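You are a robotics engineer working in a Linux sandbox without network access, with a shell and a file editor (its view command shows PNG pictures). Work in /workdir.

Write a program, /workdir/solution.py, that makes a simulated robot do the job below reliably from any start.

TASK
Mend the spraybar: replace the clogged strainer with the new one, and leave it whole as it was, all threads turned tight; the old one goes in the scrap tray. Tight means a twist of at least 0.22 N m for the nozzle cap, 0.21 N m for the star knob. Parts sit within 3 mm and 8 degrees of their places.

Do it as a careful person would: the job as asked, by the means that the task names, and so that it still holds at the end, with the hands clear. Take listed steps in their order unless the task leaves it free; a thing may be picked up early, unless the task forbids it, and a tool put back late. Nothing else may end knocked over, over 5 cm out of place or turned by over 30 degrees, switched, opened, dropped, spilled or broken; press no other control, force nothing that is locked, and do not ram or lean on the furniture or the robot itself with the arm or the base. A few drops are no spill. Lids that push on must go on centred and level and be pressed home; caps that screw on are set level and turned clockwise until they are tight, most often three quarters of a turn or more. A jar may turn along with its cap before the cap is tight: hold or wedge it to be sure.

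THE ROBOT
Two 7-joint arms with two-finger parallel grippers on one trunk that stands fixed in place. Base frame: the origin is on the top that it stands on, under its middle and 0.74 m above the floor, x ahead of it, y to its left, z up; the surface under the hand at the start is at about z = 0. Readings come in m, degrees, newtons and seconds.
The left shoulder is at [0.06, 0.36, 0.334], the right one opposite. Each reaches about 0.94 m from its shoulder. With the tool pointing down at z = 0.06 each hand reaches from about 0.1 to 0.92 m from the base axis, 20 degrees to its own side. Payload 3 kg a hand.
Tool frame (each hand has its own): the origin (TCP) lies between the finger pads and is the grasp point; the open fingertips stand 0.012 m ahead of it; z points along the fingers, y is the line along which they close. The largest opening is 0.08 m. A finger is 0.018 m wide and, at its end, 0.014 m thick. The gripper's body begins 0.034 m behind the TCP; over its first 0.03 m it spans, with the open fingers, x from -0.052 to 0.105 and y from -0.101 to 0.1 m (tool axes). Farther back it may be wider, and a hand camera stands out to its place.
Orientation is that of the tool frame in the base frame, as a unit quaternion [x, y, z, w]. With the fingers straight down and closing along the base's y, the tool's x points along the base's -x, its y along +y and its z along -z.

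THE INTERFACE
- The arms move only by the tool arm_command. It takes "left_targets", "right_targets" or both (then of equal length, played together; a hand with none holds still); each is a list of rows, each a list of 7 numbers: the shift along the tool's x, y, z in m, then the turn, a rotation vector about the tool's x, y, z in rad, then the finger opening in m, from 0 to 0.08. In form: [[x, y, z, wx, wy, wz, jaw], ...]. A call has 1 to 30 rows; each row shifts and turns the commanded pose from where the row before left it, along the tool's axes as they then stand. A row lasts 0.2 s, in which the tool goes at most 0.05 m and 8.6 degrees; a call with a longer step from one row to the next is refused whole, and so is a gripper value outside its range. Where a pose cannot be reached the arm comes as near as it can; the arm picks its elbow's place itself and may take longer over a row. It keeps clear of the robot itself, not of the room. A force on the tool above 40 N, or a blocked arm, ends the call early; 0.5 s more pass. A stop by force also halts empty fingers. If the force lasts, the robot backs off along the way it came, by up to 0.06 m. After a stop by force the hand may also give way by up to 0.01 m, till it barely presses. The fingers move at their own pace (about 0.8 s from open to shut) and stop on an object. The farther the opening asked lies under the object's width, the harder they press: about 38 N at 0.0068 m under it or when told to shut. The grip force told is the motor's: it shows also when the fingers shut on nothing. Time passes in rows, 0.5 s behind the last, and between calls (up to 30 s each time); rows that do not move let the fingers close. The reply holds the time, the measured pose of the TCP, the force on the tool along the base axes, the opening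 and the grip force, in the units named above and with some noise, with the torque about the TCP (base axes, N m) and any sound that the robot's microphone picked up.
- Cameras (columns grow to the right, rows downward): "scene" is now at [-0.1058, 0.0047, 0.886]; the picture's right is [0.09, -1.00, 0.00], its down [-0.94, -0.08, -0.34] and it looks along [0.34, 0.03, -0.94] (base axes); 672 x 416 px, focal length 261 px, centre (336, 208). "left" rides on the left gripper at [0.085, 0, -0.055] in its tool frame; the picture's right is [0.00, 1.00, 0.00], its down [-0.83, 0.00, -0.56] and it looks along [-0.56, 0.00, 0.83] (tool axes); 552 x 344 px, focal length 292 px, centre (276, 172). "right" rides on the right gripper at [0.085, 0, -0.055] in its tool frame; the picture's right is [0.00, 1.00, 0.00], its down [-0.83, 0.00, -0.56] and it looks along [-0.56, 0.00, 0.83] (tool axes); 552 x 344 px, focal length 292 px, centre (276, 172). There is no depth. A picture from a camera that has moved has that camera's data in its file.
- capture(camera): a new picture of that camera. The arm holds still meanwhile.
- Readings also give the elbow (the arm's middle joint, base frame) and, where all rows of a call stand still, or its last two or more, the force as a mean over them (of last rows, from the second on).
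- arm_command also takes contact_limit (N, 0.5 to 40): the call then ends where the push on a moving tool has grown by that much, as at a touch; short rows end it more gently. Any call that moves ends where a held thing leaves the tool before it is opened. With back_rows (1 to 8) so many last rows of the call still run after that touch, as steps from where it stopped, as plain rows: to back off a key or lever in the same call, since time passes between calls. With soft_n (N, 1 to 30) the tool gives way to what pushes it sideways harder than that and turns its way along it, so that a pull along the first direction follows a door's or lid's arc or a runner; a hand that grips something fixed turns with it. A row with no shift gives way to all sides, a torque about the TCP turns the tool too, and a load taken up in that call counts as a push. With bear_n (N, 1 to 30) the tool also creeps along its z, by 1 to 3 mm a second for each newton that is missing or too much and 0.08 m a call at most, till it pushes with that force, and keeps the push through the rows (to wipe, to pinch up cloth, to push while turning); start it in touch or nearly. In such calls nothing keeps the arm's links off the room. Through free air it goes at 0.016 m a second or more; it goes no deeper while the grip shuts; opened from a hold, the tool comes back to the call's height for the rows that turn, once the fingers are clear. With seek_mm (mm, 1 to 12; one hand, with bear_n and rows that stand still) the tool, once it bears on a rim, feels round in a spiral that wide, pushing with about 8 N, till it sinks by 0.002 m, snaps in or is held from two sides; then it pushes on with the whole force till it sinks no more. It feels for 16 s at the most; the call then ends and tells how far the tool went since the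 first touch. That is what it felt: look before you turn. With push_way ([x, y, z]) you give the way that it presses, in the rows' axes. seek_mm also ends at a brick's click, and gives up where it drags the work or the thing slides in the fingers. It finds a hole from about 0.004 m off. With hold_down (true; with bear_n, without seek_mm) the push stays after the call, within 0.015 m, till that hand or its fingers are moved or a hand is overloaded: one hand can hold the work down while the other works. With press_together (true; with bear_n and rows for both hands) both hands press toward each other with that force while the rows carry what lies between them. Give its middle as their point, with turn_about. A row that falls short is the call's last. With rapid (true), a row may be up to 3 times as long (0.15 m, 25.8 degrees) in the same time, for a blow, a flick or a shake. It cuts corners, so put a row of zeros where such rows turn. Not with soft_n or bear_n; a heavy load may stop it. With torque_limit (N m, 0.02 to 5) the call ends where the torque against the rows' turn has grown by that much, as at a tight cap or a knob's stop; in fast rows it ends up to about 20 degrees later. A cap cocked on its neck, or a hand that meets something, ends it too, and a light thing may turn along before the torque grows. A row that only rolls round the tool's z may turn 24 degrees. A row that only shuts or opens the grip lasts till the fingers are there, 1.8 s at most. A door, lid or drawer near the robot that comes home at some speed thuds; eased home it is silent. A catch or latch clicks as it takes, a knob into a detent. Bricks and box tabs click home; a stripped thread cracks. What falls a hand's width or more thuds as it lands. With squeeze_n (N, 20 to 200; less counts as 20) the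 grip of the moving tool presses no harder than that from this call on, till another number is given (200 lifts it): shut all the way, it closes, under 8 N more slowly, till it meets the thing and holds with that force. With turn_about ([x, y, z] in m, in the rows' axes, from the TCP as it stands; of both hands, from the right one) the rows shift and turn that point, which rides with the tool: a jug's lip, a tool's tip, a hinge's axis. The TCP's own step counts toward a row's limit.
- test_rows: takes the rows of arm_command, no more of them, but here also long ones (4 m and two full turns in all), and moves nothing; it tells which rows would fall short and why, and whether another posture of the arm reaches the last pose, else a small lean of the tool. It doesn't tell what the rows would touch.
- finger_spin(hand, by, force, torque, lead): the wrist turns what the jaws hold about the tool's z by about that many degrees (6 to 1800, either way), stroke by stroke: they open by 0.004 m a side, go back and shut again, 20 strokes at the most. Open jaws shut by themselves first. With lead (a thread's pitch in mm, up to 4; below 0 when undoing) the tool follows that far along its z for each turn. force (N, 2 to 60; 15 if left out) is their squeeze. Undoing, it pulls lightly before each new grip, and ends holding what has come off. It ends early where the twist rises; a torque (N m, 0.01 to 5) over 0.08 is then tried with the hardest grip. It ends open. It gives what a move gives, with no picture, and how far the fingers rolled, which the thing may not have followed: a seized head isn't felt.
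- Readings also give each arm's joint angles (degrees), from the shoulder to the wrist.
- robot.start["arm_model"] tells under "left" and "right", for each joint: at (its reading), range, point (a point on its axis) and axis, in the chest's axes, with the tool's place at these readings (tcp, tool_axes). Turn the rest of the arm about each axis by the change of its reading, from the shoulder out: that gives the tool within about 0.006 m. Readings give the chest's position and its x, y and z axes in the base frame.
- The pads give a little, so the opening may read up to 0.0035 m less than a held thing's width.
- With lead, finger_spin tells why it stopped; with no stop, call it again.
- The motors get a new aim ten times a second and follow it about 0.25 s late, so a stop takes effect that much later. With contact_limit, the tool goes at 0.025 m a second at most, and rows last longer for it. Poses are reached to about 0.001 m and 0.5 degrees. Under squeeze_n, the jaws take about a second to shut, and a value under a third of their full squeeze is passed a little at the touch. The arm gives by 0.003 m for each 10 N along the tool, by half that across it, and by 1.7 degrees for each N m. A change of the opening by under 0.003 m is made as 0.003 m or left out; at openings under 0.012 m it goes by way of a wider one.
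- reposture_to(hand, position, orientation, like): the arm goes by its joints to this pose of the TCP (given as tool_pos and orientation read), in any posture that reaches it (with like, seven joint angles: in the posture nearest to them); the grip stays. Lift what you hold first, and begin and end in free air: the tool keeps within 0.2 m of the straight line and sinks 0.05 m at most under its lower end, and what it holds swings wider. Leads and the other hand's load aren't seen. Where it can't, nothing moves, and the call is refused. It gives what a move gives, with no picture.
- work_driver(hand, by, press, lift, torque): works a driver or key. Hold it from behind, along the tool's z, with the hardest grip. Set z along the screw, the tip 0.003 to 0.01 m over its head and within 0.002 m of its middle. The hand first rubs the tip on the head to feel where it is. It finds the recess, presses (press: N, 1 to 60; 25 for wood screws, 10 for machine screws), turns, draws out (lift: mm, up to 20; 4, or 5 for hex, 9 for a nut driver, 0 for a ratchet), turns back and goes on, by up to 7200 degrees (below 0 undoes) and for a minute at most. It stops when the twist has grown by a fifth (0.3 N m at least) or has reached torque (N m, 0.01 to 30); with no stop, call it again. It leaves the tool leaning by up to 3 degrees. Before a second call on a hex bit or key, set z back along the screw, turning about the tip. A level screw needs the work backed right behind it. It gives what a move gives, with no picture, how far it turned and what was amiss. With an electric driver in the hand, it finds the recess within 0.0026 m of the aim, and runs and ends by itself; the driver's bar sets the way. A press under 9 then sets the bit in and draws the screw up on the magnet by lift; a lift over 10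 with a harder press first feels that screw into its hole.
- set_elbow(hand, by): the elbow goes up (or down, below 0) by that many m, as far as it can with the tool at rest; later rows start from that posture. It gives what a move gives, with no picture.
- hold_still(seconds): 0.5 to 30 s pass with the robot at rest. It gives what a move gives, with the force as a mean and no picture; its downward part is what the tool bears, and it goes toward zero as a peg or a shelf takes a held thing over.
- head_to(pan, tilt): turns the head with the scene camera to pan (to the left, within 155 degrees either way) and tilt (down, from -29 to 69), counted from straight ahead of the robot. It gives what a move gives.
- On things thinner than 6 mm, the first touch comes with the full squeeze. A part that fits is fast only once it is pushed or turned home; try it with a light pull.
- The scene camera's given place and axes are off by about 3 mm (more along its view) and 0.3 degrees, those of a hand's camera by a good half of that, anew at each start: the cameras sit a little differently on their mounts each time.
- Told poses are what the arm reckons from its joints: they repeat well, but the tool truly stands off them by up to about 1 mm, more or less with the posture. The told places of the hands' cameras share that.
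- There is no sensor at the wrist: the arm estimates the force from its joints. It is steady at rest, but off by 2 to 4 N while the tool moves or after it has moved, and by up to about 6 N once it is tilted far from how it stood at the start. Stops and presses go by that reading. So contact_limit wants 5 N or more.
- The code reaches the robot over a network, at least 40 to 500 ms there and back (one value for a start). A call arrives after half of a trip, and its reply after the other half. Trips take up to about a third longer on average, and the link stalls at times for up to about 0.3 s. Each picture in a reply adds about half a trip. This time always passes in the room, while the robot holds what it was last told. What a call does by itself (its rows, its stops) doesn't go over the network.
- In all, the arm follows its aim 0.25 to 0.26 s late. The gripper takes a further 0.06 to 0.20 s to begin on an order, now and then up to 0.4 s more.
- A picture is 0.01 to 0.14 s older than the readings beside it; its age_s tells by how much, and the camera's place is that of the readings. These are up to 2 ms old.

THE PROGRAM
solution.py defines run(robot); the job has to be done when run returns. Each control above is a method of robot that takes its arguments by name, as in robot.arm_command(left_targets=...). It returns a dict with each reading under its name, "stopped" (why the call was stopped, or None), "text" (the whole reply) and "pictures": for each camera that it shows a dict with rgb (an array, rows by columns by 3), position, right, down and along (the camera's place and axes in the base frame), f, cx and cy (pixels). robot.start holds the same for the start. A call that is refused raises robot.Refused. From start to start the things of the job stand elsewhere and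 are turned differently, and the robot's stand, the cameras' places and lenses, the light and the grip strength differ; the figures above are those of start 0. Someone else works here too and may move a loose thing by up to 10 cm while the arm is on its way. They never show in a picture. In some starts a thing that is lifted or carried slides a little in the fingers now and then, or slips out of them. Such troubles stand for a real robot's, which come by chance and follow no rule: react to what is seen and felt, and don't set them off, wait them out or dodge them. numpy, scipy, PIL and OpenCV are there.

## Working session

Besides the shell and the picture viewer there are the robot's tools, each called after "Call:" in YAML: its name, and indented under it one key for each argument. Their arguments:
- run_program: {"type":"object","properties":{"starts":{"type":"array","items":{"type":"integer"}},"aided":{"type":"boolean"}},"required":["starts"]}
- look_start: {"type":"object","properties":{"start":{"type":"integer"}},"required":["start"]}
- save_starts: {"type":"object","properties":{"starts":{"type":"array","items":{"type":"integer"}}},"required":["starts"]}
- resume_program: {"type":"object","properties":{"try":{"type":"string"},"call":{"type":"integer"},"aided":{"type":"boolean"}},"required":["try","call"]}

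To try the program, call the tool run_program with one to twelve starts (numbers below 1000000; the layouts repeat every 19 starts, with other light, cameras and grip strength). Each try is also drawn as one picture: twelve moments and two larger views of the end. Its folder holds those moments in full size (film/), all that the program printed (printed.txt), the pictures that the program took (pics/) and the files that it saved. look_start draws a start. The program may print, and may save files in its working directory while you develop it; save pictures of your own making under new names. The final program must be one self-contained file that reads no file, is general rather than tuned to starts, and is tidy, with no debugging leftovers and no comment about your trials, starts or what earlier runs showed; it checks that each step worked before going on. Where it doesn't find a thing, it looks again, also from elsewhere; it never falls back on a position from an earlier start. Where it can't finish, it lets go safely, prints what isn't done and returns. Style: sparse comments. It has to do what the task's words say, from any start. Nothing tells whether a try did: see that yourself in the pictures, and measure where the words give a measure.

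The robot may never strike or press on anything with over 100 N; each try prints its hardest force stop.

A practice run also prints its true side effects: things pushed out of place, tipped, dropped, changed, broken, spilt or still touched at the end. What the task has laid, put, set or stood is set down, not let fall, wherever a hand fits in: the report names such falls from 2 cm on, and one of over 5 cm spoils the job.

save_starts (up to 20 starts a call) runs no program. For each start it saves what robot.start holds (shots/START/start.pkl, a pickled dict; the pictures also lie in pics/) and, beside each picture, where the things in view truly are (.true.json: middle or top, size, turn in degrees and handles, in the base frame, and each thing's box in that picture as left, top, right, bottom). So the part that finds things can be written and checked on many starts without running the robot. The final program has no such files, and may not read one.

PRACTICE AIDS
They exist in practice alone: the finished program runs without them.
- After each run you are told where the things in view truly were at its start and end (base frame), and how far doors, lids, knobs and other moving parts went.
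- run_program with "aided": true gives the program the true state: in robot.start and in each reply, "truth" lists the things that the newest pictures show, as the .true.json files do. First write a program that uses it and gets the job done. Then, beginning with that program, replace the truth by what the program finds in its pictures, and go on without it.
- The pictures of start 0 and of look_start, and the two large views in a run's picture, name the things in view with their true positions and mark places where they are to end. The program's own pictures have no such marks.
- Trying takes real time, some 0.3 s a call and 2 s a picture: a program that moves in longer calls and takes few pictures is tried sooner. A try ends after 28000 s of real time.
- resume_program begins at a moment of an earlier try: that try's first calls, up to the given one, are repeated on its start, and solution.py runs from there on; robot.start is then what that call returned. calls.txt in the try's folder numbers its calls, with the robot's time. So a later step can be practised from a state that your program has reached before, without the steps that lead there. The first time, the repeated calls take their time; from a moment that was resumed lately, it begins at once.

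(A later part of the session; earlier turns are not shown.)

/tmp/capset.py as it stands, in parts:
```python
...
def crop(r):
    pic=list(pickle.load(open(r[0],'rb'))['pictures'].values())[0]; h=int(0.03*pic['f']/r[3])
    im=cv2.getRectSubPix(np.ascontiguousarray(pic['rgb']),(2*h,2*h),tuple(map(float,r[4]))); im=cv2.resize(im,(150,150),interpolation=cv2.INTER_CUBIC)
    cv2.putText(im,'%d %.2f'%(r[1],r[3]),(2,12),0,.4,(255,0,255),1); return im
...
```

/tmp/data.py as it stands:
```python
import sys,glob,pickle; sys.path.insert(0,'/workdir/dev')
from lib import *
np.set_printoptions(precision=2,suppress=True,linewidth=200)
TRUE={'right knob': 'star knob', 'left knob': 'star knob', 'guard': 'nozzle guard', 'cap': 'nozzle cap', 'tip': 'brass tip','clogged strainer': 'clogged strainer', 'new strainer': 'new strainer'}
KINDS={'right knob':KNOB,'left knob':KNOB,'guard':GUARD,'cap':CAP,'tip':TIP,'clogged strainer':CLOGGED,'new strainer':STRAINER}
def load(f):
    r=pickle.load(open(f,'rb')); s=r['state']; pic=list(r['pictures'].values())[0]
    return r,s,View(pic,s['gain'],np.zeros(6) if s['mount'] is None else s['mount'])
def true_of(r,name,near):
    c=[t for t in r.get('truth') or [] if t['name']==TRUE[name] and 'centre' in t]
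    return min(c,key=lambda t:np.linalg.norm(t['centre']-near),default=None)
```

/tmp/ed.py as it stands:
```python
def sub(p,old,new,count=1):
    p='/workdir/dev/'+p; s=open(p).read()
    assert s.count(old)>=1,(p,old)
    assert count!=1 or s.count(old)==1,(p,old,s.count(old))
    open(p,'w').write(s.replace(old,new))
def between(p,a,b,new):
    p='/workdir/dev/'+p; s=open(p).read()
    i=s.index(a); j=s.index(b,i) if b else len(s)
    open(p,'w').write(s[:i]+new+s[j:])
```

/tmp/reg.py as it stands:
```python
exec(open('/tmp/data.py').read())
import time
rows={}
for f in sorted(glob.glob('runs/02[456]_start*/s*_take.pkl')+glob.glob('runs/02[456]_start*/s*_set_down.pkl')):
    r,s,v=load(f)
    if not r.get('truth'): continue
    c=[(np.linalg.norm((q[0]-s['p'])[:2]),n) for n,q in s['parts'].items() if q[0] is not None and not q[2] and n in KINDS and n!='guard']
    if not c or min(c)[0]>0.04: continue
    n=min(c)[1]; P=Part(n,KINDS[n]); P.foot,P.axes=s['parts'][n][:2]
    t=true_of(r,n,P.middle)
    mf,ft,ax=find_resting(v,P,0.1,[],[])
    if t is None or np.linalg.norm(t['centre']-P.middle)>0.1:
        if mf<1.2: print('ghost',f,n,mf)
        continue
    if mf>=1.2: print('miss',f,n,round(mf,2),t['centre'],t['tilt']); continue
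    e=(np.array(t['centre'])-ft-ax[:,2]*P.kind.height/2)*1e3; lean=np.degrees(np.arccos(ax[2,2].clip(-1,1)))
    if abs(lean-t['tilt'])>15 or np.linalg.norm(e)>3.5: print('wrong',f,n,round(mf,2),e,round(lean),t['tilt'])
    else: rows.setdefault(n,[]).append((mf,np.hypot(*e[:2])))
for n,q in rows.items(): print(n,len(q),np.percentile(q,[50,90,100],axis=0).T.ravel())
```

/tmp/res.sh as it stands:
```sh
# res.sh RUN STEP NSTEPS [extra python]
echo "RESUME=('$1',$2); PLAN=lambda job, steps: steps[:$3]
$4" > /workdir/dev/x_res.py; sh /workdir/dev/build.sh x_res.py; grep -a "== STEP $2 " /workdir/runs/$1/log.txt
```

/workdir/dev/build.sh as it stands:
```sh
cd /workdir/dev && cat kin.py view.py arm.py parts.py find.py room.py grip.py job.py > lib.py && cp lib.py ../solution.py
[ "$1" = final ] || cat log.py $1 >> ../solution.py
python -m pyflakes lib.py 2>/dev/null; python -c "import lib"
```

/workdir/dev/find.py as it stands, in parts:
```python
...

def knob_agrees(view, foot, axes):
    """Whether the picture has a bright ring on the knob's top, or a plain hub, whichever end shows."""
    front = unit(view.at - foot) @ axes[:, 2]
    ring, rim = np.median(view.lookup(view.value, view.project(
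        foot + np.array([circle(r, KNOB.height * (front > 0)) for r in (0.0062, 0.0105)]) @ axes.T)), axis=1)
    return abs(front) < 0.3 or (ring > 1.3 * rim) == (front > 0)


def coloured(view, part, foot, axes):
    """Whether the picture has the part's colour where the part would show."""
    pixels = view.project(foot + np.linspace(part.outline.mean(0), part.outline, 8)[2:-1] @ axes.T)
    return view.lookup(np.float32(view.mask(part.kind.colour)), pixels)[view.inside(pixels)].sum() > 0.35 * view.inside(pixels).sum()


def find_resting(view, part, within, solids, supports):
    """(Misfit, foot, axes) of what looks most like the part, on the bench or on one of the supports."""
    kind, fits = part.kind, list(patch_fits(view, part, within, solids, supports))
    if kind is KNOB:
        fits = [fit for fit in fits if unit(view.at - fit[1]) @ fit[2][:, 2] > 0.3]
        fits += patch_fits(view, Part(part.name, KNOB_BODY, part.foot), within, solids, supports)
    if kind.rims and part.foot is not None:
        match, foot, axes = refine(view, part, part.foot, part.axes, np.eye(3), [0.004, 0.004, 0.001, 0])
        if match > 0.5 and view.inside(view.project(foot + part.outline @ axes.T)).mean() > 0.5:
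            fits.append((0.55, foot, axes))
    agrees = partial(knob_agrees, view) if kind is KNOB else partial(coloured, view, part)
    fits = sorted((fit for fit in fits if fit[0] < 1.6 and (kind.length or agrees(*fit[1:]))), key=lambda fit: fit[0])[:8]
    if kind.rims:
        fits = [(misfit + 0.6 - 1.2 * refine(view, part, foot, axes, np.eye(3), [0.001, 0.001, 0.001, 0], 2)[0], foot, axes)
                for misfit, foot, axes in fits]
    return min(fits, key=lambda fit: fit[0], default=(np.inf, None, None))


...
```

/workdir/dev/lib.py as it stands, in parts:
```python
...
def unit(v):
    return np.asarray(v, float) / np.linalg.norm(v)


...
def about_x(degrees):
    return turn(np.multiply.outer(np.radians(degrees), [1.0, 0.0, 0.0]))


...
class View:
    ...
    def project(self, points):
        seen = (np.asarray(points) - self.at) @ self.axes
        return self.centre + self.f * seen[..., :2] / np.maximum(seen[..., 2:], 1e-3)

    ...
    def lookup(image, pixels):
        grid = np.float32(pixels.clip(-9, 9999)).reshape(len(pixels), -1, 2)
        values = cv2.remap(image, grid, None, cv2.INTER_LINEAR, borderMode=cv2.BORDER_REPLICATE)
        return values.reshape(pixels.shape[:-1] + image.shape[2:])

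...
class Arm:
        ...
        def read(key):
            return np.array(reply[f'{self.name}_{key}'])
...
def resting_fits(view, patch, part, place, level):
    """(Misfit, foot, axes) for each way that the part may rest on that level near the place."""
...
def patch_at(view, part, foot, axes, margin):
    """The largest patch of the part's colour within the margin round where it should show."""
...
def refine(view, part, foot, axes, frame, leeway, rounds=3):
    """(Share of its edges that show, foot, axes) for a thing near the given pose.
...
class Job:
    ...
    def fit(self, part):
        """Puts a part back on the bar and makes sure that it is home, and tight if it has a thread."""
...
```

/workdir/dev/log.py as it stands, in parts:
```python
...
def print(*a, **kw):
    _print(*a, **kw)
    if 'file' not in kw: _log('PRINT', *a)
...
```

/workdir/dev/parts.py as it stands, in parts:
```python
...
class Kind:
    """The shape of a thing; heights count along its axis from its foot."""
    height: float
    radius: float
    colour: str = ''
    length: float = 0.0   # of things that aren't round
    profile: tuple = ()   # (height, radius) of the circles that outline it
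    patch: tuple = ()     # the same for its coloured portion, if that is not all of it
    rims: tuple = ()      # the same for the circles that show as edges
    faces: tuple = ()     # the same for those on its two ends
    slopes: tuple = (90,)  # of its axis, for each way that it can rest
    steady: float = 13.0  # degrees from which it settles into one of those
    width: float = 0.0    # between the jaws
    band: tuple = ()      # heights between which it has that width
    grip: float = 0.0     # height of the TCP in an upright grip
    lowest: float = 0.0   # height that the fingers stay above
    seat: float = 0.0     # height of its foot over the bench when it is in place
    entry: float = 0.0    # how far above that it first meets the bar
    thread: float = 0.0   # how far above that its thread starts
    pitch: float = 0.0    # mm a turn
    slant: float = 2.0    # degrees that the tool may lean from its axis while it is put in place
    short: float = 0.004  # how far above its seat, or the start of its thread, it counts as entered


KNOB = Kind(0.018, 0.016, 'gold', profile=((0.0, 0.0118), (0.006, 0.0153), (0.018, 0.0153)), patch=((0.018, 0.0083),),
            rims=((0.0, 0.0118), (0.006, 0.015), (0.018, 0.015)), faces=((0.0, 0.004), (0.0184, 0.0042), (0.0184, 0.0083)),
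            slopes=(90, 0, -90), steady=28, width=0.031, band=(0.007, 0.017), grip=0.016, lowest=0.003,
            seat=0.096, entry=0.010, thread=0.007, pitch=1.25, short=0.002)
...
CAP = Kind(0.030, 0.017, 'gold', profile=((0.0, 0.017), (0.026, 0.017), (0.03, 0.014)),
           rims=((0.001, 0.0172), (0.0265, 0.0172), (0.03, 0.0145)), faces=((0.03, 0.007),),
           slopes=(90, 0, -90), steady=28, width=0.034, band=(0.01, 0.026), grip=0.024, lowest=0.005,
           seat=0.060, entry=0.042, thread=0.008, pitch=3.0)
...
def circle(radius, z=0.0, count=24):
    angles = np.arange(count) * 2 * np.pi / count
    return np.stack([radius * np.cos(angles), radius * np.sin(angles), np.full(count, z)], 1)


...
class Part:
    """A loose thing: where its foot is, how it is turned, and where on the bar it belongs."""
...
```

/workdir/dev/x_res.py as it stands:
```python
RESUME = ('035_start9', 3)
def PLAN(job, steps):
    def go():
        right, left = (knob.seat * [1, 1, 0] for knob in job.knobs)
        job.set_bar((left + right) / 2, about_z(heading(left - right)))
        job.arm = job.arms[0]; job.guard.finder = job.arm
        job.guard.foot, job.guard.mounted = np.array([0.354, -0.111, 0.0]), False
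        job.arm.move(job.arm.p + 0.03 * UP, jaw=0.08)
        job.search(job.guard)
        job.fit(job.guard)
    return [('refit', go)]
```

```bash
cd /workdir && export OMP_NUM_THREADS=1 && python /tmp/reg.py > /tmp/reg0.txt; python - <<'EOF'
exec(open('/tmp/ed.py').read())
between('find.py','def knob_agrees(','def coloured(','''def end_agrees(view, kind, foot, axes):
    """Whether the end that faces the camera has the mark of the top if it is the top, and lacks it if not."""
    front = unit(view.at - foot - kind.height / 2 * axes[:, 2]) @ axes[:, 2]
    if not kind.mark or abs(front) < 0.25:
        return True
    rings = np.array([circle(radius, kind.height * (front > 0)) for radius in kind.mark[:2]])
    bright, dark = np.median(view.lookup(view.value, view.project(foot + rings @ axes.T)), axis=1)
    return (bright > kind.mark[2] * dark) == (front > 0)


''')
between('find.py','    agrees = partial(knob_agrees','    if kind.rims:\n        fits = [(misfit','''    fits = [fit for fit in fits if fit[0] < 1.6 and end_agrees(view, kind, *fit[1:])
            and (kind.length or kind is KNOB or coloured(view, part, *fit[1:]))]
    fits = sorted(fits, key=lambda fit: fit[0])[:8]
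''')
sub('parts.py',"    slopes: tuple = (90,)","    mark: tuple = ()      # radii of a bright and a dark circle on its top, and their least contrast\n    slopes: tuple = (90,)")
sub('parts.py',"            slopes=(90, 0, -90), steady=28, width=0.031, band=(0.007, 0.017), grip=0.016, lowest=0.003,","            mark=(0.0062, 0.0105, 1.3), slopes=(90, 0, -90), steady=28, width=0.031, band=(0.007, 0.017), grip=0.016, lowest=0.003,")
sub('parts.py',"faces=((0.03, 0.007),),\n           slopes","faces=((0.0, 0.0127), (0.03, 0.007)),\n           mark=(0.0098, 0.003, 2.0), slopes")
EOF
sh dev/build.sh; python /tmp/reg.py > /tmp/reg1.txt; cat /tmp/reg0.txt; echo; cat /tmp/reg1.txt
cat > /tmp/cap3.py <<'EOF'
exec(open('/tmp/data.py').read())
import collections
rows=pickle.load(open('/tmp/capset.pkl','rb')); n=collections.Counter()
for f,tilt,c,d,px in rows:
    r,s,view=load(f); part=Part('cap',CAP,c*[1,1,0])
    m,foot,axes=find_resting(view,part,0.1,[],[])
    res='miss' if m>=1.2 else 'ok' if abs(np.degrees(np.arccos(axes[2,2].clip(-1,1)))-tilt)<15 and np.linalg.norm(c-foot-axes[:,2]*.015)<.005 else 'wrong'
    n[(tilt>90,d>.2,res)]+=1
    if res!='ok': print(res,f,tilt,round(d,2),px.round(),round(m,2),axes is not None and axes[2,2].round(2))
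print(n)
EOF
python /tmp/cap3.py
```

```text
wrong runs/024_start0/s229_set_down.pkl clogged strainer -0.0 [ 3.85 -0.74  4.  ] 0 0
wrong runs/024_start18/s231_set_down.pkl clogged strainer 0.01 [-1.38 -3.59  4.  ] 0 0
miss runs/025_start12/s092_take.pkl right knob inf [0.242, -0.214, 0.015] 90
miss runs/025_start12/s115_take.pkl right knob inf [0.242, -0.214, 0.015] 90
miss runs/025_start12/s127_take.pkl right knob inf [0.251, -0.212, 0.016] 90
miss runs/025_start12/s147_take.pkl right knob 1.27 [0.251, -0.212, 0.016] 90
miss runs/025_start12/s159_take.pkl right knob inf [0.261, -0.213, 0.016] 90
miss runs/025_start12/s178_take.pkl right knob inf [0.261, -0.213, 0.016] 90
miss runs/025_start12/s190_take.pkl right knob 1.74 [0.272, -0.214, 0.015] 90
wrong runs/026_start100/s260_set_down.pkl clogged strainer -0.08 [2.53 3.16 4.  ] 0 0
miss runs/026_start100/s463_take.pkl left knob 1.29 [0.352, 0.367, 0.009] 0
wrong runs/026_start101/s238_set_down.pkl clogged strainer 0.21 [-2.44 -1.58  4.  ] 0 0
wrong runs/026_start104/s245_set_down.pkl clogged strainer -0.18 [-1.13  1.92  4.  ] 0 0
wrong runs/026_start105/s247_set_down.pkl clogged strainer -0.14 [-0.53  2.77  4.  ] 0 0
wrong runs/026_start106/s245_set_down.pkl clogged strainer -0.07 [-1.13  1.7   4.  ] 0 0
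wrong runs/026_start108/s242_set_down.pkl clogged strainer 0.01 [3.49 1.36 4.  ] 0 0
wrong runs/026_start109/s237_set_down.pkl clogged strainer 0.1 [4.23 1.2  4.  ] 0 0
wrong runs/026_start110/s246_set_down.pkl clogged strainer 0.12 [-2.64 -2.07  4.  ] 0 0
wrong runs/026_start111/s264_set_down.pkl clogged strainer -0.02 [ 3.58 -2.6   4.  ] 0 0
wrong runs/026_start112/s252_set_down.pkl clogged strainer 0.05 [-3.12 -2.01  4.  ] 0 0
wrong runs/026_start97/s247_set_down.pkl clogged strainer 0.02 [-2.89 -1.79  4.  ] 0 0
wrong runs/026_start98/s249_set_down.pkl clogged strainer -0.11 [1.55 1.35 4.  ] 0 0
right knob 31 [-0.14  0.19  0.86  0.9   1.44  1.94]
left knob 36 [-0.01  0.17  0.2   0.68  1.34  1.63]
cap 32 [-0.01  0.1   0.3   0.7   1.48  1.95]
tip 44 [-0.01  0.21  0.66  0.73  1.53  1.87]
new strainer 27 [0.07 0.28 0.44 0.71 1.62 2.02]
clogged strainer 2 [0.26 0.35 0.37 0.82 1.07 1.14]

wrong runs/024_start0/s229_set_down.pkl clogged strainer -0.0 [ 3.85 -0.74  4.  ] 0 0
wrong runs/024_start18/s231_set_down.pkl clogged strainer 0.01 [-1.38 -3.59  4.  ] 0 0
wrong runs/025_start1/s179_take.pkl cap 0.91 [ 1.87  0.55 -2.  ] 90 0
wrong runs/025_start1/s209_set_down.pkl cap 1.07 [ 2.45  0.52 -2.  ] 90 0
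miss runs/025_start12/s092_take.pkl right knob inf [0.242, -0.214, 0.015] 90
miss runs/025_start12/s115_take.pkl right knob inf [0.242, -0.214, 0.015] 90
miss runs/025_start12/s127_take.pkl right knob inf [0.251, -0.212, 0.016] 90
miss runs/025_start12/s147_take.pkl right knob 1.27 [0.251, -0.212, 0.016] 90
miss runs/025_start12/s159_take.pkl right knob inf [0.261, -0.213, 0.016] 90
miss runs/025_start12/s178_take.pkl right knob inf [0.261, -0.213, 0.016] 90
miss runs/025_start12/s190_take.pkl right knob 1.74 [0.272, -0.214, 0.015] 90
wrong runs/026_start100/s260_set_down.pkl clogged strainer -0.08 [2.53 3.16 4.  ] 0 0
miss runs/026_start100/s463_take.pkl left knob 1.29 [0.352, 0.367, 0.009] 0
wrong runs/026_start101/s238_set_down.pkl clogged strainer 0.21 [-2.44 -1.58  4.  ] 0 0
wrong runs/026_start104/s245_set_down.pkl clogged strainer -0.18 [-1.13  1.92  4.  ] 0 0
wrong runs/026_start105/s247_set_down.pkl clogged strainer -0.14 [-0.53  2.77  4.  ] 0 0
wrong runs/026_start106/s245_set_down.pkl clogged strainer -0.07 [-1.13  1.7   4.  ] 0 0
wrong runs/026_start108/s242_set_down.pkl clogged strainer 0.01 [3.49 1.36 4.  ] 0 0
wrong runs/026_start109/s237_set_down.pkl clogged strainer 0.1 [4.23 1.2  4.  ] 0 0
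wrong runs/026_start110/s246_set_down.pkl clogged strainer 0.12 [-2.64 -2.07  4.  ] 0 0
wrong runs/026_start111/s264_set_down.pkl clogged strainer -0.02 [ 3.58 -2.6   4.  ] 0 0
wrong runs/026_start112/s252_set_down.pkl clogged strainer 0.05 [-3.12 -2.01  4.  ] 0 0
wrong runs/026_start97/s247_set_down.pkl clogged strainer 0.02 [-2.89 -1.79  4.  ] 0 0
wrong runs/026_start98/s249_set_down.pkl clogged strainer -0.11 [1.55 1.35 4.  ] 0 0
right knob 31 [-0.14  0.19  0.86  0.9   1.44  1.94]
left knob 36 [-0.01  0.17  0.2   0.68  1.34  1.63]
cap 30 [-0.01  0.13  0.35  0.7   1.49  1.95]
tip 44 [-0.01  0.21  0.66  0.73  1.53  1.87]
new strainer 27 [0.07 0.28 0.44 0.71 1.62 2.02]
clogged strainer 2 [0.26 0.35 0.37 0.82 1.07 1.14]
miss runs/032_start12/s1129_view_of.pkl 180 0.43 [ 54. 238.] inf False
wrong runs/032_start14/s549_take.pkl 180 0.55 [ 89. 296.] 0.14 1.0
miss runs/032_start17/s378_take.pkl 0 0.15 [219. 252.] inf False
wrong runs/032_start17/s438_take.pkl 0 0.17 [ 28. 224.] 0.53 0.0
miss runs/032_start17/s549_view_of.pkl 180 0.28 [211. 160.] inf False
miss runs/038_start218/s247_take.pkl 0 0.28 [356. 266.] inf False
miss runs/038_start220/s206_set_down.pkl 0 0.18 [171. 285.] inf False
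miss runs/038_start220/s300_take.pkl 0 0.18 [172. 286.] inf False
Counter({(True, np.False_, 'ok'): 60, (False, np.False_, 'ok'): 57, (True, np.True_, 'ok'): 14, (False, np.True_, 'ok'): 12, (False, np.False_, 'miss'): 3, (True, np.True_, 'miss'): 2, (True, np.True_, 'wrong'): 1, (False, np.False_, 'wrong'): 1, (False, np.True_, 'miss'): 1})
```

```bash
cd /workdir && export OMP_NUM_THREADS=1 && cat > /tmp/crop.py <<'EOF'
exec(open('/tmp/data.py').read())
from PIL import Image
# crop.py name pkls...
name=sys.argv[1]; ims=[]
for f in sys.argv[2:]:
    r,s,v=load(f); q=s['parts'][name]
    c=[t for t in r['truth'] if t['name']==TRUE[name] and 'centre' in t]
    t=min(c,key=lambda t:np.linalg.norm(t['centre']-(q[0] if q[0] is not None else s['p']))+(t['centre'][2]>.06))
    px=v.project(np.array(t['centre'])); d=np.linalg.norm(t['centre']-v.at); h=int(.04*v.f/d)
    im=cv2.resize(cv2.getRectSubPix(np.ascontiguousarray(list(r['pictures'].values())[0]['rgb']),(2*h,2*h),tuple(map(float,px))),(190,190),interpolation=cv2.INTER_CUBIC)
    cv2.putText(im,'%s %d'%(f.split('/')[-1][:9],t['tilt']),(2,12),0,.4,(255,0,255),1); ims.append(im)
while len(ims)%7: ims.append(ims[0]*0)
Image.fromarray(np.vstack([np.hstack(ims[i:i+7]) for i in range(0,len(ims),7)])).save('/tmp/a.png')
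EOF
python /tmp/crop.py cap runs/025_start1/s179_take.pkl runs/025_start1/s209_set_down.pkl runs/032_start17/s378_take.pkl runs/032_start17/s438_take.pkl runs/032_start17/s549_view_of.pkl runs/038_start218/s247_take.pkl runs/038_start220/s206_set_down.pkl
```

```text
(no output)
```

View /tmp/a.png

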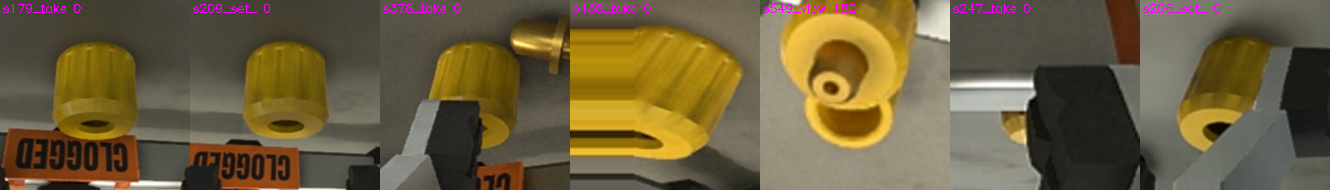

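```bash
cd /workdir && export OMP_NUM_THREADS=1 && cat > /tmp/cap2.py <<'EOF'
exec(open('/tmp/data.py').read())
rows=pickle.load(open('/tmp/capset.pkl','rb'))
for f in sorted(glob.glob('runs/02[456]_start*/s*_take.pkl')+glob.glob('runs/02[456]_start*/s*_set_down.pkl')):
    r=pickle.load(open(f,'rb')); s=r['state']
    for t in r.get('truth') or []:
        if t['name']=='nozzle cap' and 'centre' in t and t['centre'][2]<0.03 and np.linalg.norm((t['centre']-s['p'])[:2])<.05: rows.append((f,t['tilt'],np.array(t['centre']),.1,None))
out=[]
for f,tilt,c,d,px in rows:
    r,s,view=load(f)
    part=Part('cap',CAP,c*[1,1,0])
    patch=patch_at(view,part,c*[1,1,0],np.eye(3),.006)
    if patch is None: continue
    fits=list(resting_fits(view,patch,part,c,0.0))
    for h,(m,foot,axes) in enumerate((fits[0],fits[-1])):
        front=unit(view.at-foot-.015*axes[:,2])@axes[:,2]
        v=view.lookup(view.value,view.project(foot+np.array([circle(q,CAP.height*(front>0)) for q in (.003,.0098,.0042)])@axes.T))
        b=np.median(v[1])
        if m<1.0: out.append([tilt>90,h,abs(front),b/np.median(v[0]),b/np.percentile(v[0],25),b/np.percentile(v[2],25),np.percentile(v[1],25)/np.percentile(v[0],25),np.percentile(v[1],25)/np.percentile(v[2],25)])
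out=np.array(out)
for inv in (0,1):
  for h in (0,1):
    o=out[(out[:,0]==inv)&(out[:,1]==h)]
    print('inv',inv,'hyp',h,len(o)); print(np.percentile(o[:,2:],[0,3,10,50,90,100],axis=0))
EOF
python /tmp/cap2.py
```

```text
inv 0 hyp 0 101
[[ 0.38  1.46  1.75  1.93  1.38  1.54]
 [ 0.53  1.6   2.43  2.62  2.34  2.52]
 [ 0.6   2.45  3.67  3.75  3.34  3.44]
 [ 0.76  3.67  4.71  5.02  4.31  4.72]
 [ 0.77  6.    8.09  8.69  7.66  8.54]
 [ 0.99 10.08 12.14 13.85 11.73 11.78]]
inv 0 hyp 1 99
[[ 0.39  2.23  2.96  2.47  2.82  2.37]
 [ 0.53  2.65  3.26  2.96  3.16  2.86]
 [ 0.62  3.96  4.37  4.35  3.92  3.98]
 [ 0.77  4.88  5.91  6.21  5.37  5.41]
 [ 0.78  8.39 10.86  9.41 10.41  9.07]
 [ 0.99 11.37 17.28 17.38 16.76 16.15]]
inv 1 hyp 0 74
[[0.25 0.97 1.08 1.1  0.67 0.67]
 [0.42 1.03 1.1  1.12 0.74 0.74]
 [0.42 1.07 1.13 1.16 0.82 0.85]
 [0.45 1.15 1.21 1.25 0.9  0.92]
 [0.8  1.54 1.71 1.66 0.98 1.02]
 [0.98 1.67 2.1  1.87 1.77 1.55]]
inv 1 hyp 1 74
[[0.26 0.91 0.93 0.96 0.64 0.64]
 [0.43 0.93 0.95 0.98 0.67 0.69]
 [0.43 0.95 0.98 1.   0.78 0.81]
 [0.46 1.07 1.15 1.18 0.86 0.88]
 [0.81 1.49 1.66 1.69 0.99 1.03]
 [0.99 1.59 1.89 1.9  1.62 1.63]]
```

```bash
cd /workdir && export OMP_NUM_THREADS=1 && cat > /tmp/knob3.py <<'EOF'
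exec(open('/tmp/data.py').read())
import collections
n=collections.Counter()
for f in sorted(glob.glob('runs/025_start12/s*_*.pkl')+glob.glob('runs/03[2-8]*/s*_*.pkl')):
    if not f.endswith(('_take.pkl','_set_down.pkl','_view_of.pkl')): continue
    r=pickle.load(open(f,'rb')); s=r['state']; pic=list(r['pictures'].values())[0]
    for t in r.get('truth') or []:
        if t['name']=='star knob' and 'centre' in t and t['centre'][2]<0.03 and s['held'] is None:
            c=np.array(t['centre']); v=(c-pic['position'])@np.array([pic['right'],pic['down'],pic['along']]).T; px=v[:2]/v[2]*pic['f']+[pic['cx'],pic['cy']]; d=np.linalg.norm(v)
            if not (100<px[0]<450 and 30<px[1]<235 and d<.36): continue
            if t['tilt']<10 and (len(f)+int(px[0]))%3: continue
            view=load(f)[2]; part=Part('knob',KNOB,c*[1,1,0]+[.012,0,0])
            m,foot,axes=find_resting(view,part,0.05,[],[]); tilt=t['tilt']
            res='miss' if m>=1.2 else 'ok' if abs(np.degrees(np.arccos(axes[2,2].clip(-1,1)))-tilt)<20 and np.linalg.norm(c-foot-axes[:,2]*.009)<.005 else 'wrong'
            n[('up' if tilt<20 else 'inv' if tilt>160 else 'side','far' if d>.2 else 'near',res)]+=1
            if res!='ok' and len(sys.argv)>1: print(res,f,tilt,round(d,2),px.round(),round(m,2),axes is not None and axes[2,2].round(2))
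for k in sorted(n): print(k,n[k])
EOF
python /tmp/knob3.py > /tmp/k0.txt &
sleep 2; python - <<'EOF'
exec(open('/tmp/ed.py').read())
sub('find.py',"np.median(view.lookup(view.value, view.project(foot + rings @ axes.T)), axis=1)","np.percentile(view.lookup(view.value, view.project(foot + rings @ axes.T)), 25, axis=1)")
sub('parts.py',"mark=(0.0098, 0.003, 2.0)","mark=(0.0098, 0.0042, 1.35)")
EOF
sh dev/build.sh; python /tmp/knob3.py v > /tmp/k1.txt; wait; cat /tmp/k0.txt; echo; cat /tmp/k1.txt
```

```text
('inv', 'far', 'miss') 2
('inv', 'far', 'ok') 6
('inv', 'far', 'wrong') 5
('inv', 'near', 'miss') 5
('inv', 'near', 'ok') 23
('side', 'far', 'miss') 7
('side', 'far', 'ok') 18
('side', 'far', 'wrong') 5
('side', 'near', 'miss') 5
('side', 'near', 'ok') 2
('up', 'far', 'miss') 5
('up', 'far', 'ok') 24
('up', 'far', 'wrong') 2
('up', 'near', 'ok') 43

wrong runs/025_start12/s089_view_of.pkl 90 0.32 [340. 167.] 0.84 1.0
miss runs/025_start12/s092_take.pkl 90 0.12 [296. 202.] inf False
miss runs/025_start12/s103_view_of.pkl 90 0.32 [284. 177.] 1.41 0.0
miss runs/025_start12/s106_view_of.pkl 90 0.32 [284. 178.] inf False
wrong runs/025_start12/s112_view_of.pkl 90 0.32 [273. 185.] 0.53 1.0
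miss runs/025_start12/s115_take.pkl 90 0.12 [297. 199.] inf False
miss runs/025_start12/s127_take.pkl 90 0.12 [273. 204.] inf False
miss runs/025_start12/s130_view_of.pkl 90 0.28 [275. 176.] inf False
miss runs/025_start12/s138_view_of.pkl 90 0.32 [276. 176.] inf False
wrong runs/025_start12/s144_view_of.pkl 90 0.32 [280. 178.] 0.55 1.0
miss runs/025_start12/s147_take.pkl 90 0.13 [256. 233.] inf False
wrong runs/025_start12/s175_view_of.pkl 90 0.32 [277. 179.] 0.67 1.0
miss runs/025_start12/s178_take.pkl 90 0.12 [298. 214.] inf False
miss runs/025_start12/s193_view_of.pkl 90 0.29 [278. 180.] inf False
miss runs/025_start12/s200_view_of.pkl 90 0.32 [274. 179.] inf False
wrong runs/025_start12/s206_view_of.pkl 90 0.32 [276. 178.] 0.25 1.0
wrong runs/025_start12/s239_view_of.pkl 90 0.29 [274. 189.] 0.06 0.0
miss runs/032_start12/s1219_take.pkl 180 0.15 [124. 191.] inf False
miss runs/032_start12/s1222_view_of.pkl 180 0.31 [211. 187.] inf False
wrong runs/032_start12/s1225_view_of.pkl 180 0.34 [326. 206.] 0.5 0.0
miss runs/032_start12/s1228_take.pkl 180 0.13 [270. 189.] inf False
wrong runs/032_start12/s1247_view_of.pkl 180 0.29 [278. 175.] 0.19 0.0
miss runs/032_start12/s1250_take.pkl 180 0.12 [280. 182.] inf False
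wrong runs/032_start12/s1253_view_of.pkl 180 0.29 [277. 178.] 0.22 0.0
miss runs/032_start12/s1256_take.pkl 180 0.14 [273. 215.] 1.24 -1.0
miss runs/032_start12/s1315_set_down.pkl 180 0.12 [277. 182.] inf False
miss runs/032_start12/s1547_set_down.pkl 180 0.12 [276. 180.] inf False
miss runs/032_start12/s158_view_of.pkl 180 0.32 [239. 209.] inf False
wrong runs/032_start12/s161_view_of.pkl 180 0.34 [313. 207.] 0.4 0.0
wrong runs/032_start14/s113_view_of.pkl 180 0.27 [248. 136.] 0.43 0.0
miss runs/032_start14/s133_view_of.pkl 2 0.3 [235. 117.] inf False
wrong runs/032_start14/s180_view_of.pkl 180 0.28 [174.  38.] -0.02 1.0
wrong runs/032_start14/s203_view_of.pkl 180 0.28 [198. 137.] 0.28 0.0
wrong runs/032_start14/s538_view_of.pkl 180 0.29 [277. 175.] 0.21 0.0
miss runs/032_start14/s549_take.pkl 180 0.12 [273. 182.] inf False
wrong runs/034_start3/s222_view_of.pkl 0 0.32 [370. 197.] 0.65 1.0
miss runs/034_start4/s175_view_of.pkl 2 0.34 [238. 201.] inf False
miss runs/034_start7/s152_view_of.pkl 0 0.34 [182. 181.] inf False
wrong runs/034_start7/s166_view_of.pkl 0 0.29 [212. 103.] 0.58 0.0
miss runs/034_start7/s201_view_of.pkl 0 0.33 [128. 146.] inf False
wrong runs/035_start17/s166_view_of.pkl 0 0.28 [172.  86.] 0.34 1.0
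('inv', 'far', 'miss') 2
('inv', 'far', 'ok') 3
('inv', 'far', 'wrong') 8
('inv', 'near', 'miss') 7
('inv', 'near', 'ok') 21
('side', 'far', 'miss') 6
('side', 'far', 'ok') 18
('side', 'far', 'wrong') 6
('side', 'near', 'miss') 5
('side', 'near', 'ok') 2
('up', 'far', 'miss') 4
('up', 'far', 'ok') 24
('up', 'far', 'wrong') 3
('up', 'near', 'ok') 43
```

```bash
cd /workdir && export OMP_NUM_THREADS=1 && sed -i "s/q=s\['parts'\]\[name\]/q=s['parts'][name]/; s/key=lambda t:np.linalg.norm(t\['centre'\]-(q\[0\] if q\[0\] is not None else s\['p'\]))+(t\['centre'\]\[2\]>.06))/key=lambda t:np.linalg.norm(v.project(np.array(t['centre']))-[276,190])+999*(t['centre'][2]>.06))/" /tmp/crop.py && python /tmp/crop.py 'right knob' runs/025_start12/s{089_view_of,092_take,106_view_of,115_take,127_take,147_take,178_take}.pkl runs/032_start12/s{1219_take,1225_view_of,1228_take,1247_view_of,1250_take,1256_take,1315_set_down}.pkl runs/032_start14/s{113_view_of,203_view_of,538_view_of,549_take}.pkl runs/034_start7/s166_view_of.pkl runs/034_start4/s175_view_of.pkl runs/034_start3/s222_view_of.pkl $(ls runs/038_start200/s{06,47,48,50,51}*_{take,view_of,set_down}.pkl 2>/dev/null | head -7)
```

```text
Traceback (most recent call last):
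  File "/tmp/crop.py", line 8, in <module>
    t=min(c,key=lambda t:np.linalg.norm(v.project(np.array(t['centre']))-[276,190])+999*(t['centre'][2]>.06))
ValueError: min() iterable argument is empty
```

View /tmp/a.png

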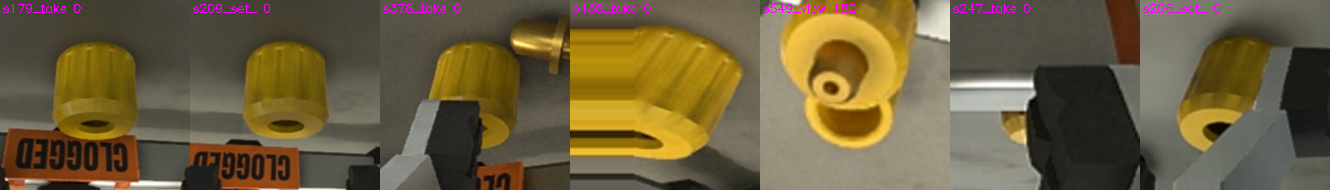

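```bash
cd /workdir && export OMP_NUM_THREADS=1 && sed -i "s/^    t=min(c,key/    if not c: continue\n    t=min(c,key/" /tmp/crop.py && python /tmp/crop.py 'right knob' runs/025_start12/s{089_view_of,092_take,106_view_of,115_take,127_take,147_take,178_take}.pkl runs/032_start12/s{1219_take,1225_view_of,1228_take,1247_view_of,1250_take,1256_take,1315_set_down}.pkl runs/032_start14/s{113_view_of,203_view_of,538_view_of,549_take}.pkl runs/034_start7/s166_view_of.pkl runs/034_start4/s175_view_of.pkl runs/034_start3/s222_view_of.pkl $(ls runs/038_start200/s{06,47,48,50,51}*_{take,view_of,set_down}.pkl 2>/dev/null | head -7)
```

```text
(no output)
```

View /tmp/a.png

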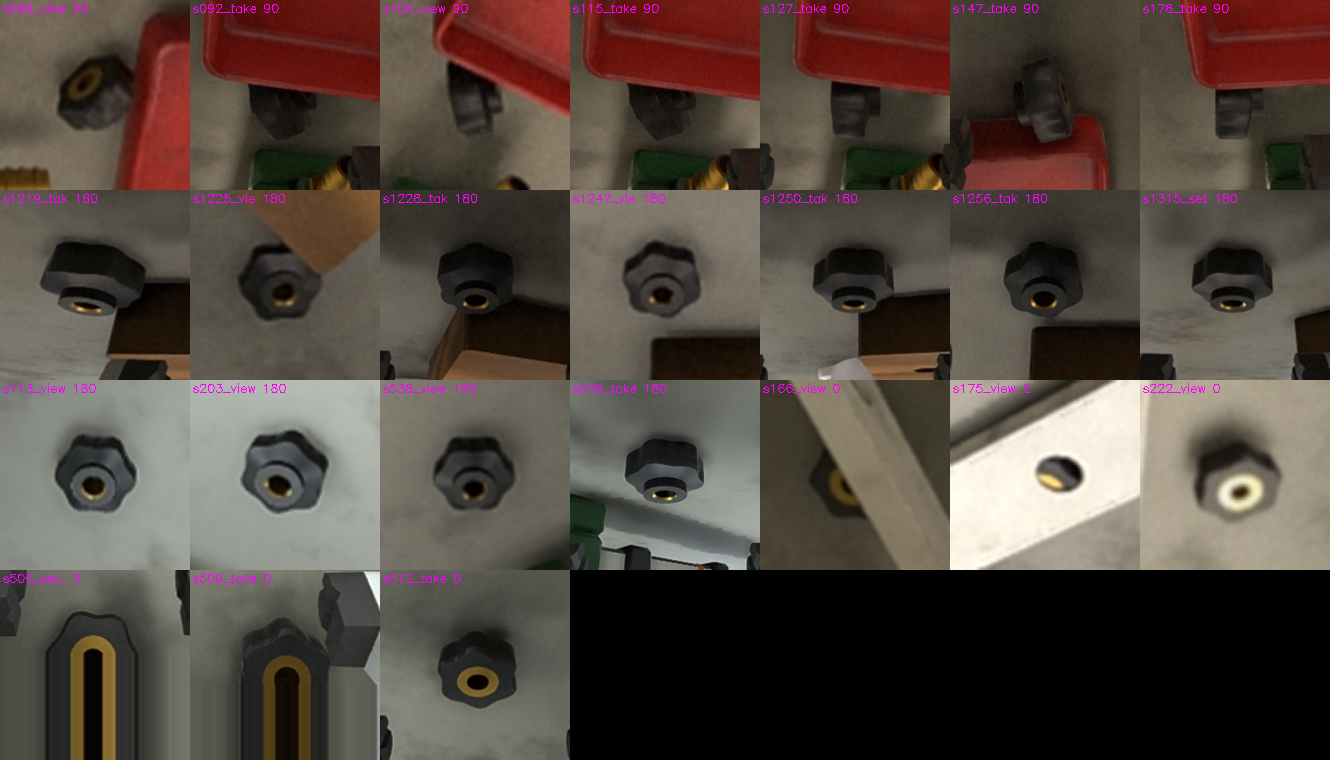

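```bash
cd /workdir && export OMP_NUM_THREADS=1 && cat > /tmp/knob4.py <<'EOF'
exec(open('/tmp/data.py').read())
from PIL import Image
out=[];ims=[]
for f in sorted(glob.glob('runs/025_start12/s*_*.pkl')+glob.glob('runs/03[2-8]*/s*_*.pkl')):
    if not f.endswith(('_take.pkl','_set_down.pkl','_view_of.pkl')): continue
    r=pickle.load(open(f,'rb')); s=r['state']; pic=list(r['pictures'].values())[0]
    for t in r.get('truth') or []:
        if t['name']=='star knob' and 'centre' in t and t['centre'][2]<0.012 and s['held'] is None and abs(t['tilt']-90)>85:
            c=np.array(t['centre']); v=(c-pic['position'])@np.array([pic['right'],pic['down'],pic['along']]).T; px=v[:2]/v[2]*pic['f']+[pic['cx'],pic['cy']]; d=np.linalg.norm(v)
            if not (100<px[0]<450 and 30<px[1]<235 and d<.36): continue
            inv=t['tilt']>90
            if not inv and (len(f)+int(px[0]))%3: continue
            view=load(f)[2]; axes=about_x(180*inv); foot=c-.009*axes[:,2]
            m,foot,axes=refine(view,Part('k',replace(KNOB,rims=((0,.0075),(.006,.015),(.018,.015)))),foot,axes,np.eye(3),[.003,.003,.0001,0])
            if m<.45: continue
            rings=np.array([circle(q,.018*(not inv)) for q in (.0062,.0105)])
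            V=view.lookup(view.value,view.project(foot+rings@axes.T)); S=view.lookup(view.saturation,view.project(foot+rings@axes.T))
            out.append([inv,d>.2,np.median(V[0])/np.median(V[1]),np.percentile(V[0],25)/np.percentile(V[1],25),np.percentile(V[0],25)/np.median(V[1]),np.median(S[0])])
            if inv and d<.2 and len(ims)<12 and len(out)%2:
                h=int(.025*view.f/d); p=view.project(c); k=220/(2*h)
                im=cv2.resize(cv2.getRectSubPix(np.ascontiguousarray(pic['rgb']),(2*h,2*h),tuple(map(float,p))),(220,220),interpolation=cv2.INTER_CUBIC); im=np.uint8(255*(im/255)**.6)
                for z,q,col in ((0,.0075,(0,255,0)),(0,.0118,(255,0,0)),(.006,.0153,(0,255,255)),(.018,.0153,(255,255,0))):
                    for u in (view.project(foot+circle(q,z)@axes.T)-p)*k+110: cv2.circle(im,tuple(map(int,u)),1,col,-1)
                ims.append(im)
out=np.array(out)
for inv in (0,1):
  for far in (0,1):
    o=out[(out[:,0]==inv)&(out[:,1]==far)]; print(inv,far,len(o)); print(np.percentile(o[:,2:],[0,10,50,90,100],axis=0))
while len(ims)%6: ims.append(ims[0]*0)
Image.fromarray(np.vstack([np.hstack(ims[i:i+6]) for i in range(0,len(ims),6)])).save('/tmp/a.png')
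EOF
python /tmp/knob4.py
```

```text
0 0 43
[[2.05 2.11 1.98 0.48]
 [2.4  2.44 2.23 0.58]
 [2.85 2.91 2.75 0.63]
 [3.35 3.52 3.23 0.66]
 [3.56 3.86 3.43 0.73]]
0 1 26
[[1.79 1.77 1.68 0.05]
 [2.11 2.09 2.03 0.38]
 [2.62 2.65 2.52 0.52]
 [3.11 3.09 2.88 0.56]
 [3.88 3.88 3.14 0.58]]
1 0 28
[[0.59 1.23 0.58 0.1 ]
 [0.67 1.69 0.64 0.1 ]
 [0.71 3.23 0.69 0.13]
 [1.14 3.88 1.08 0.14]
 [2.8  4.31 2.75 0.14]]
1 1 13
[[1.05 1.12 1.01 0.07]
 [1.11 1.24 1.07 0.07]
 [1.29 1.43 1.23 0.09]
 [1.46 1.96 1.41 0.12]
 [1.65 2.08 1.63 0.13]]
```

View /tmp/a.png

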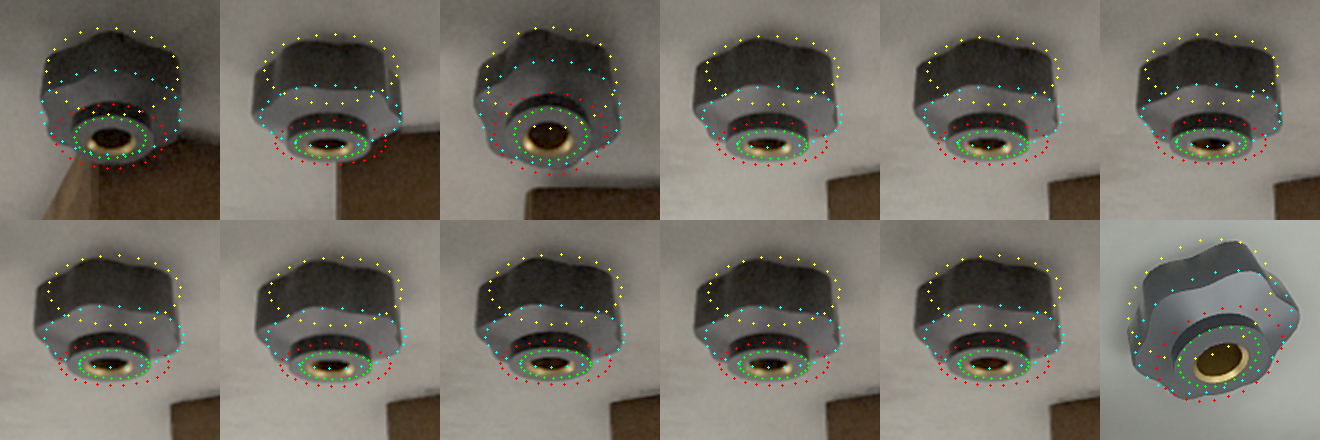

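```bash
cd /workdir && export OMP_NUM_THREADS=1 && python - <<'EOF'
exec(open('/tmp/ed.py').read())
sub('find.py',"""    bright, dark = np.percentile(view.lookup(view.value, view.project(foot + rings @ axes.T)), 25, axis=1)
    return (bright > kind.mark[2] * dark) == (front > 0)""","""    bright, dark = view.lookup(view.value, view.project(foot + rings @ axes.T))
    return (np.percentile(bright, 25) > kind.mark[2] * np.median(dark)) == (front > 0)""")
sub('parts.py',"mark=(0.0098, 0.0042, 1.35)","mark=(0.0098, 0.0042, 1.2)")
sub('parts.py',"mark=(0.0062, 0.0105, 1.3)","mark=(0.0062, 0.0105, 1.55)")
sub('parts.py',"(0.0, 0.0118)","(0.0, 0.0088)",2)
EOF
sh dev/build.sh; (python /tmp/knob3.py v > /tmp/k1.txt) & python /tmp/cap3.py;  python /tmp/reg.py | grep -v "clogged\|025_start12"; wait; cat /tmp/k1.txt
```

```text
miss runs/032_start12/s1129_view_of.pkl 180 0.43 [ 54. 238.] inf False
wrong runs/032_start12/s1222_view_of.pkl 180 0.25 [334.  95.] 0.04 1.0
wrong runs/032_start14/s549_take.pkl 180 0.55 [ 89. 296.] 0.14 1.0
miss runs/032_start17/s378_take.pkl 0 0.15 [219. 252.] inf False
wrong runs/032_start17/s549_view_of.pkl 180 0.28 [211. 160.] 0.45 1.0
wrong runs/038_start216/s193_view_of.pkl 180 0.24 [293.  65.] 0.01 1.0
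miss runs/038_start218/s247_take.pkl 0 0.28 [356. 266.] inf False
miss runs/038_start220/s206_set_down.pkl 0 0.18 [171. 285.] inf False
miss runs/038_start220/s300_take.pkl 0 0.18 [172. 286.] inf False
Counter({(True, np.False_, 'ok'): 60, (False, np.False_, 'ok'): 58, (True, np.True_, 'ok'): 12, (False, np.True_, 'ok'): 12, (True, np.True_, 'wrong'): 4, (False, np.False_, 'miss'): 3, (True, np.True_, 'miss'): 1, (False, np.True_, 'miss'): 1})
miss runs/026_start100/s463_take.pkl left knob 1.49 [0.352, 0.367, 0.009] 0
right knob 31 [-0.11  0.23  0.87  0.9   1.56  1.94]
left knob 36 [0.05 0.21 0.24 0.67 1.29 1.63]
cap 32 [-0.01  0.11  0.36  0.7   1.48  1.95]
tip 44 [-0.01  0.21  0.66  0.73  1.53  1.87]
new strainer 27 [0.07 0.28 0.44 0.71 1.62 2.02]
wrong runs/025_start12/s089_view_of.pkl 90 0.32 [340. 167.] 0.82 0.0
miss runs/025_start12/s092_take.pkl 90 0.12 [296. 202.] inf False
miss runs/025_start12/s106_view_of.pkl 90 0.32 [284. 178.] inf False
miss runs/025_start12/s115_take.pkl 90 0.12 [297. 199.] inf False
miss runs/025_start12/s127_take.pkl 90 0.12 [273. 204.] inf False
miss runs/025_start12/s130_view_of.pkl 90 0.28 [275. 176.] inf False
miss runs/025_start12/s138_view_of.pkl 90 0.32 [276. 176.] inf False
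wrong runs/025_start12/s144_view_of.pkl 90 0.32 [280. 178.] 0.53 1.0
miss runs/025_start12/s147_take.pkl 90 0.13 [256. 233.] inf False
wrong runs/025_start12/s175_view_of.pkl 90 0.32 [277. 179.] 0.65 1.0
miss runs/025_start12/s178_take.pkl 90 0.12 [298. 214.] inf False
miss runs/025_start12/s193_view_of.pkl 90 0.29 [278. 180.] inf False
miss runs/025_start12/s200_view_of.pkl 90 0.32 [274. 179.] inf False
miss runs/025_start12/s203_view_of.pkl 90 0.32 [274. 179.] inf False
wrong runs/025_start12/s206_view_of.pkl 90 0.32 [276. 178.] 0.23 1.0
miss runs/032_start12/s1219_take.pkl 180 0.15 [124. 191.] inf False
miss runs/032_start12/s1222_view_of.pkl 180 0.31 [211. 187.] inf False
miss runs/032_start12/s1228_take.pkl 180 0.13 [270. 189.] inf False
miss runs/032_start12/s1250_take.pkl 180 0.12 [280. 182.] inf False
miss runs/032_start12/s1256_take.pkl 180 0.14 [273. 215.] 1.26 0.0
miss runs/032_start12/s158_view_of.pkl 180 0.32 [239. 209.] inf False
miss runs/032_start14/s133_view_of.pkl 2 0.3 [235. 117.] inf False
wrong runs/032_start14/s180_view_of.pkl 180 0.28 [174.  38.] 1.06 0.0
miss runs/032_start14/s549_take.pkl 180 0.12 [273. 182.] inf False
wrong runs/034_start3/s222_view_of.pkl 0 0.32 [370. 197.] 0.8 -1.0
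miss runs/034_start4/s175_view_of.pkl 2 0.34 [238. 201.] inf False
miss runs/034_start7/s152_view_of.pkl 0 0.34 [182. 181.] inf False
wrong runs/034_start7/s166_view_of.pkl 0 0.29 [212. 103.] 0.59 0.0
miss runs/034_start7/s201_view_of.pkl 0 0.33 [128. 146.] inf False
miss runs/035_start17/s166_view_of.pkl 0 0.28 [172.  86.] inf False
('inv', 'far', 'miss') 2
('inv', 'far', 'ok') 10
('inv', 'far', 'wrong') 1
('inv', 'near', 'miss') 5
('inv', 'near', 'ok') 23
('side', 'far', 'miss') 6
('side', 'far', 'ok') 20
('side', 'far', 'wrong') 4
('side', 'near', 'miss') 5
('side', 'near', 'ok') 2
('up', 'far', 'miss') 5
('up', 'far', 'ok') 24
('up', 'far', 'wrong') 2
('up', 'near', 'ok') 43
```

```bash
cd /workdir && export OMP_NUM_THREADS=1 && sed -i 's/mark=(0.0098, 0.0042, 1.2)/mark=(0.0098, 0.0042, 1.3)/' dev/parts.py && sh dev/build.sh && (python /tmp/cap3.py | tail -1 &  python /tmp/reg.py | grep " cap\|^cap"; wait); sh /tmp/res.sh 038_start216 9 1
```

```text
Counter({(True, np.False_, 'ok'): 60, (False, np.False_, 'ok'): 58, (True, np.True_, 'ok'): 13, (False, np.True_, 'ok'): 12, (False, np.False_, 'miss'): 3, (True, np.True_, 'miss'): 2, (True, np.True_, 'wrong'): 2, (False, np.True_, 'miss'): 1})
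wrong runs/025_start1/s179_take.pkl cap 0.91 [ 1.87  0.55 -2.  ] 90 0
cap 31 [-0.01  0.11  0.33  0.66  1.48  1.95]
[302  838] == STEP 9 fit the cap
```

Call:
resume_program:
  try: "038_start216"
  call: 302
  aided: true

```text
start 216: the program ran to its end; ended at 1114 s after 92 calls; force stops 0; side effects: none; picture: runs/039_start216/film.png
truly, at the start (base frame, m): brass tip middle [0.26, 0.235, 0.09], turned -90.0 degrees; new strainer middle [0.333, 0.275, 0.017], turned -50.0 degrees; brass tip middle [0.26, 0.145, 0.09], turned -90.0 degrees; brass tip middle [0.26, 0.055, 0.09], turned -90.0 degrees; brass tip middle [0.26, -0.035, 0.09], turned -90.0 degrees; nozzle guard middle [0.26, 0.1, 0.089], turned -90.0 degrees; nozzle cap middle [0.26, 0.235, 0.075], turned -90.0 degrees; nozzle cap middle [0.26, 0.145, 0.075], turned -90.0 degrees; nozzle cap middle [0.26, 0.055, 0.075], turned -90.0 degrees; nozzle cap middle [0.26, -0.035, 0.075], turned -90.0 degrees; star knob middle [0.26, 0.288, 0.105], turned -90.0 degrees; star knob middle [0.26, -0.088, 0.105], turned -90.0 degrees; leaflet middle [0.583, 0.174, 0.133], turned -102.0 degrees; thread tape box middle [0.69, 0.62, 0.045], turned -86.0 degrees
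truly, at the end (base frame, m): brass tip middle [0.26, 0.235, 0.09], turned -90.0 degrees; brass tip middle [0.259, 0.145, 0.09], turned -50.0 degrees; brass tip middle [0.26, 0.055, 0.09], turned -90.0 degrees; brass tip middle [0.26, -0.035, 0.09], turned -90.0 degrees; nozzle guard middle [0.48, -0.301, 0.007], turned -90.0 degrees; nozzle cap middle [0.26, 0.235, 0.075], turned -90.0 degrees; nozzle cap middle [0.26, 0.145, 0.075], turned 177.0 degrees; nozzle cap middle [0.26, 0.055, 0.075], turned -90.0 degrees; nozzle cap middle [0.26, -0.035, 0.075], turned -90.0 degrees; star knob middle [0.38, -0.1, 0.009], turned 60.0 degrees; scrap tray middle [0.26, -0.235, 0.014], turned -90.0 degrees
the cap slipped out
```

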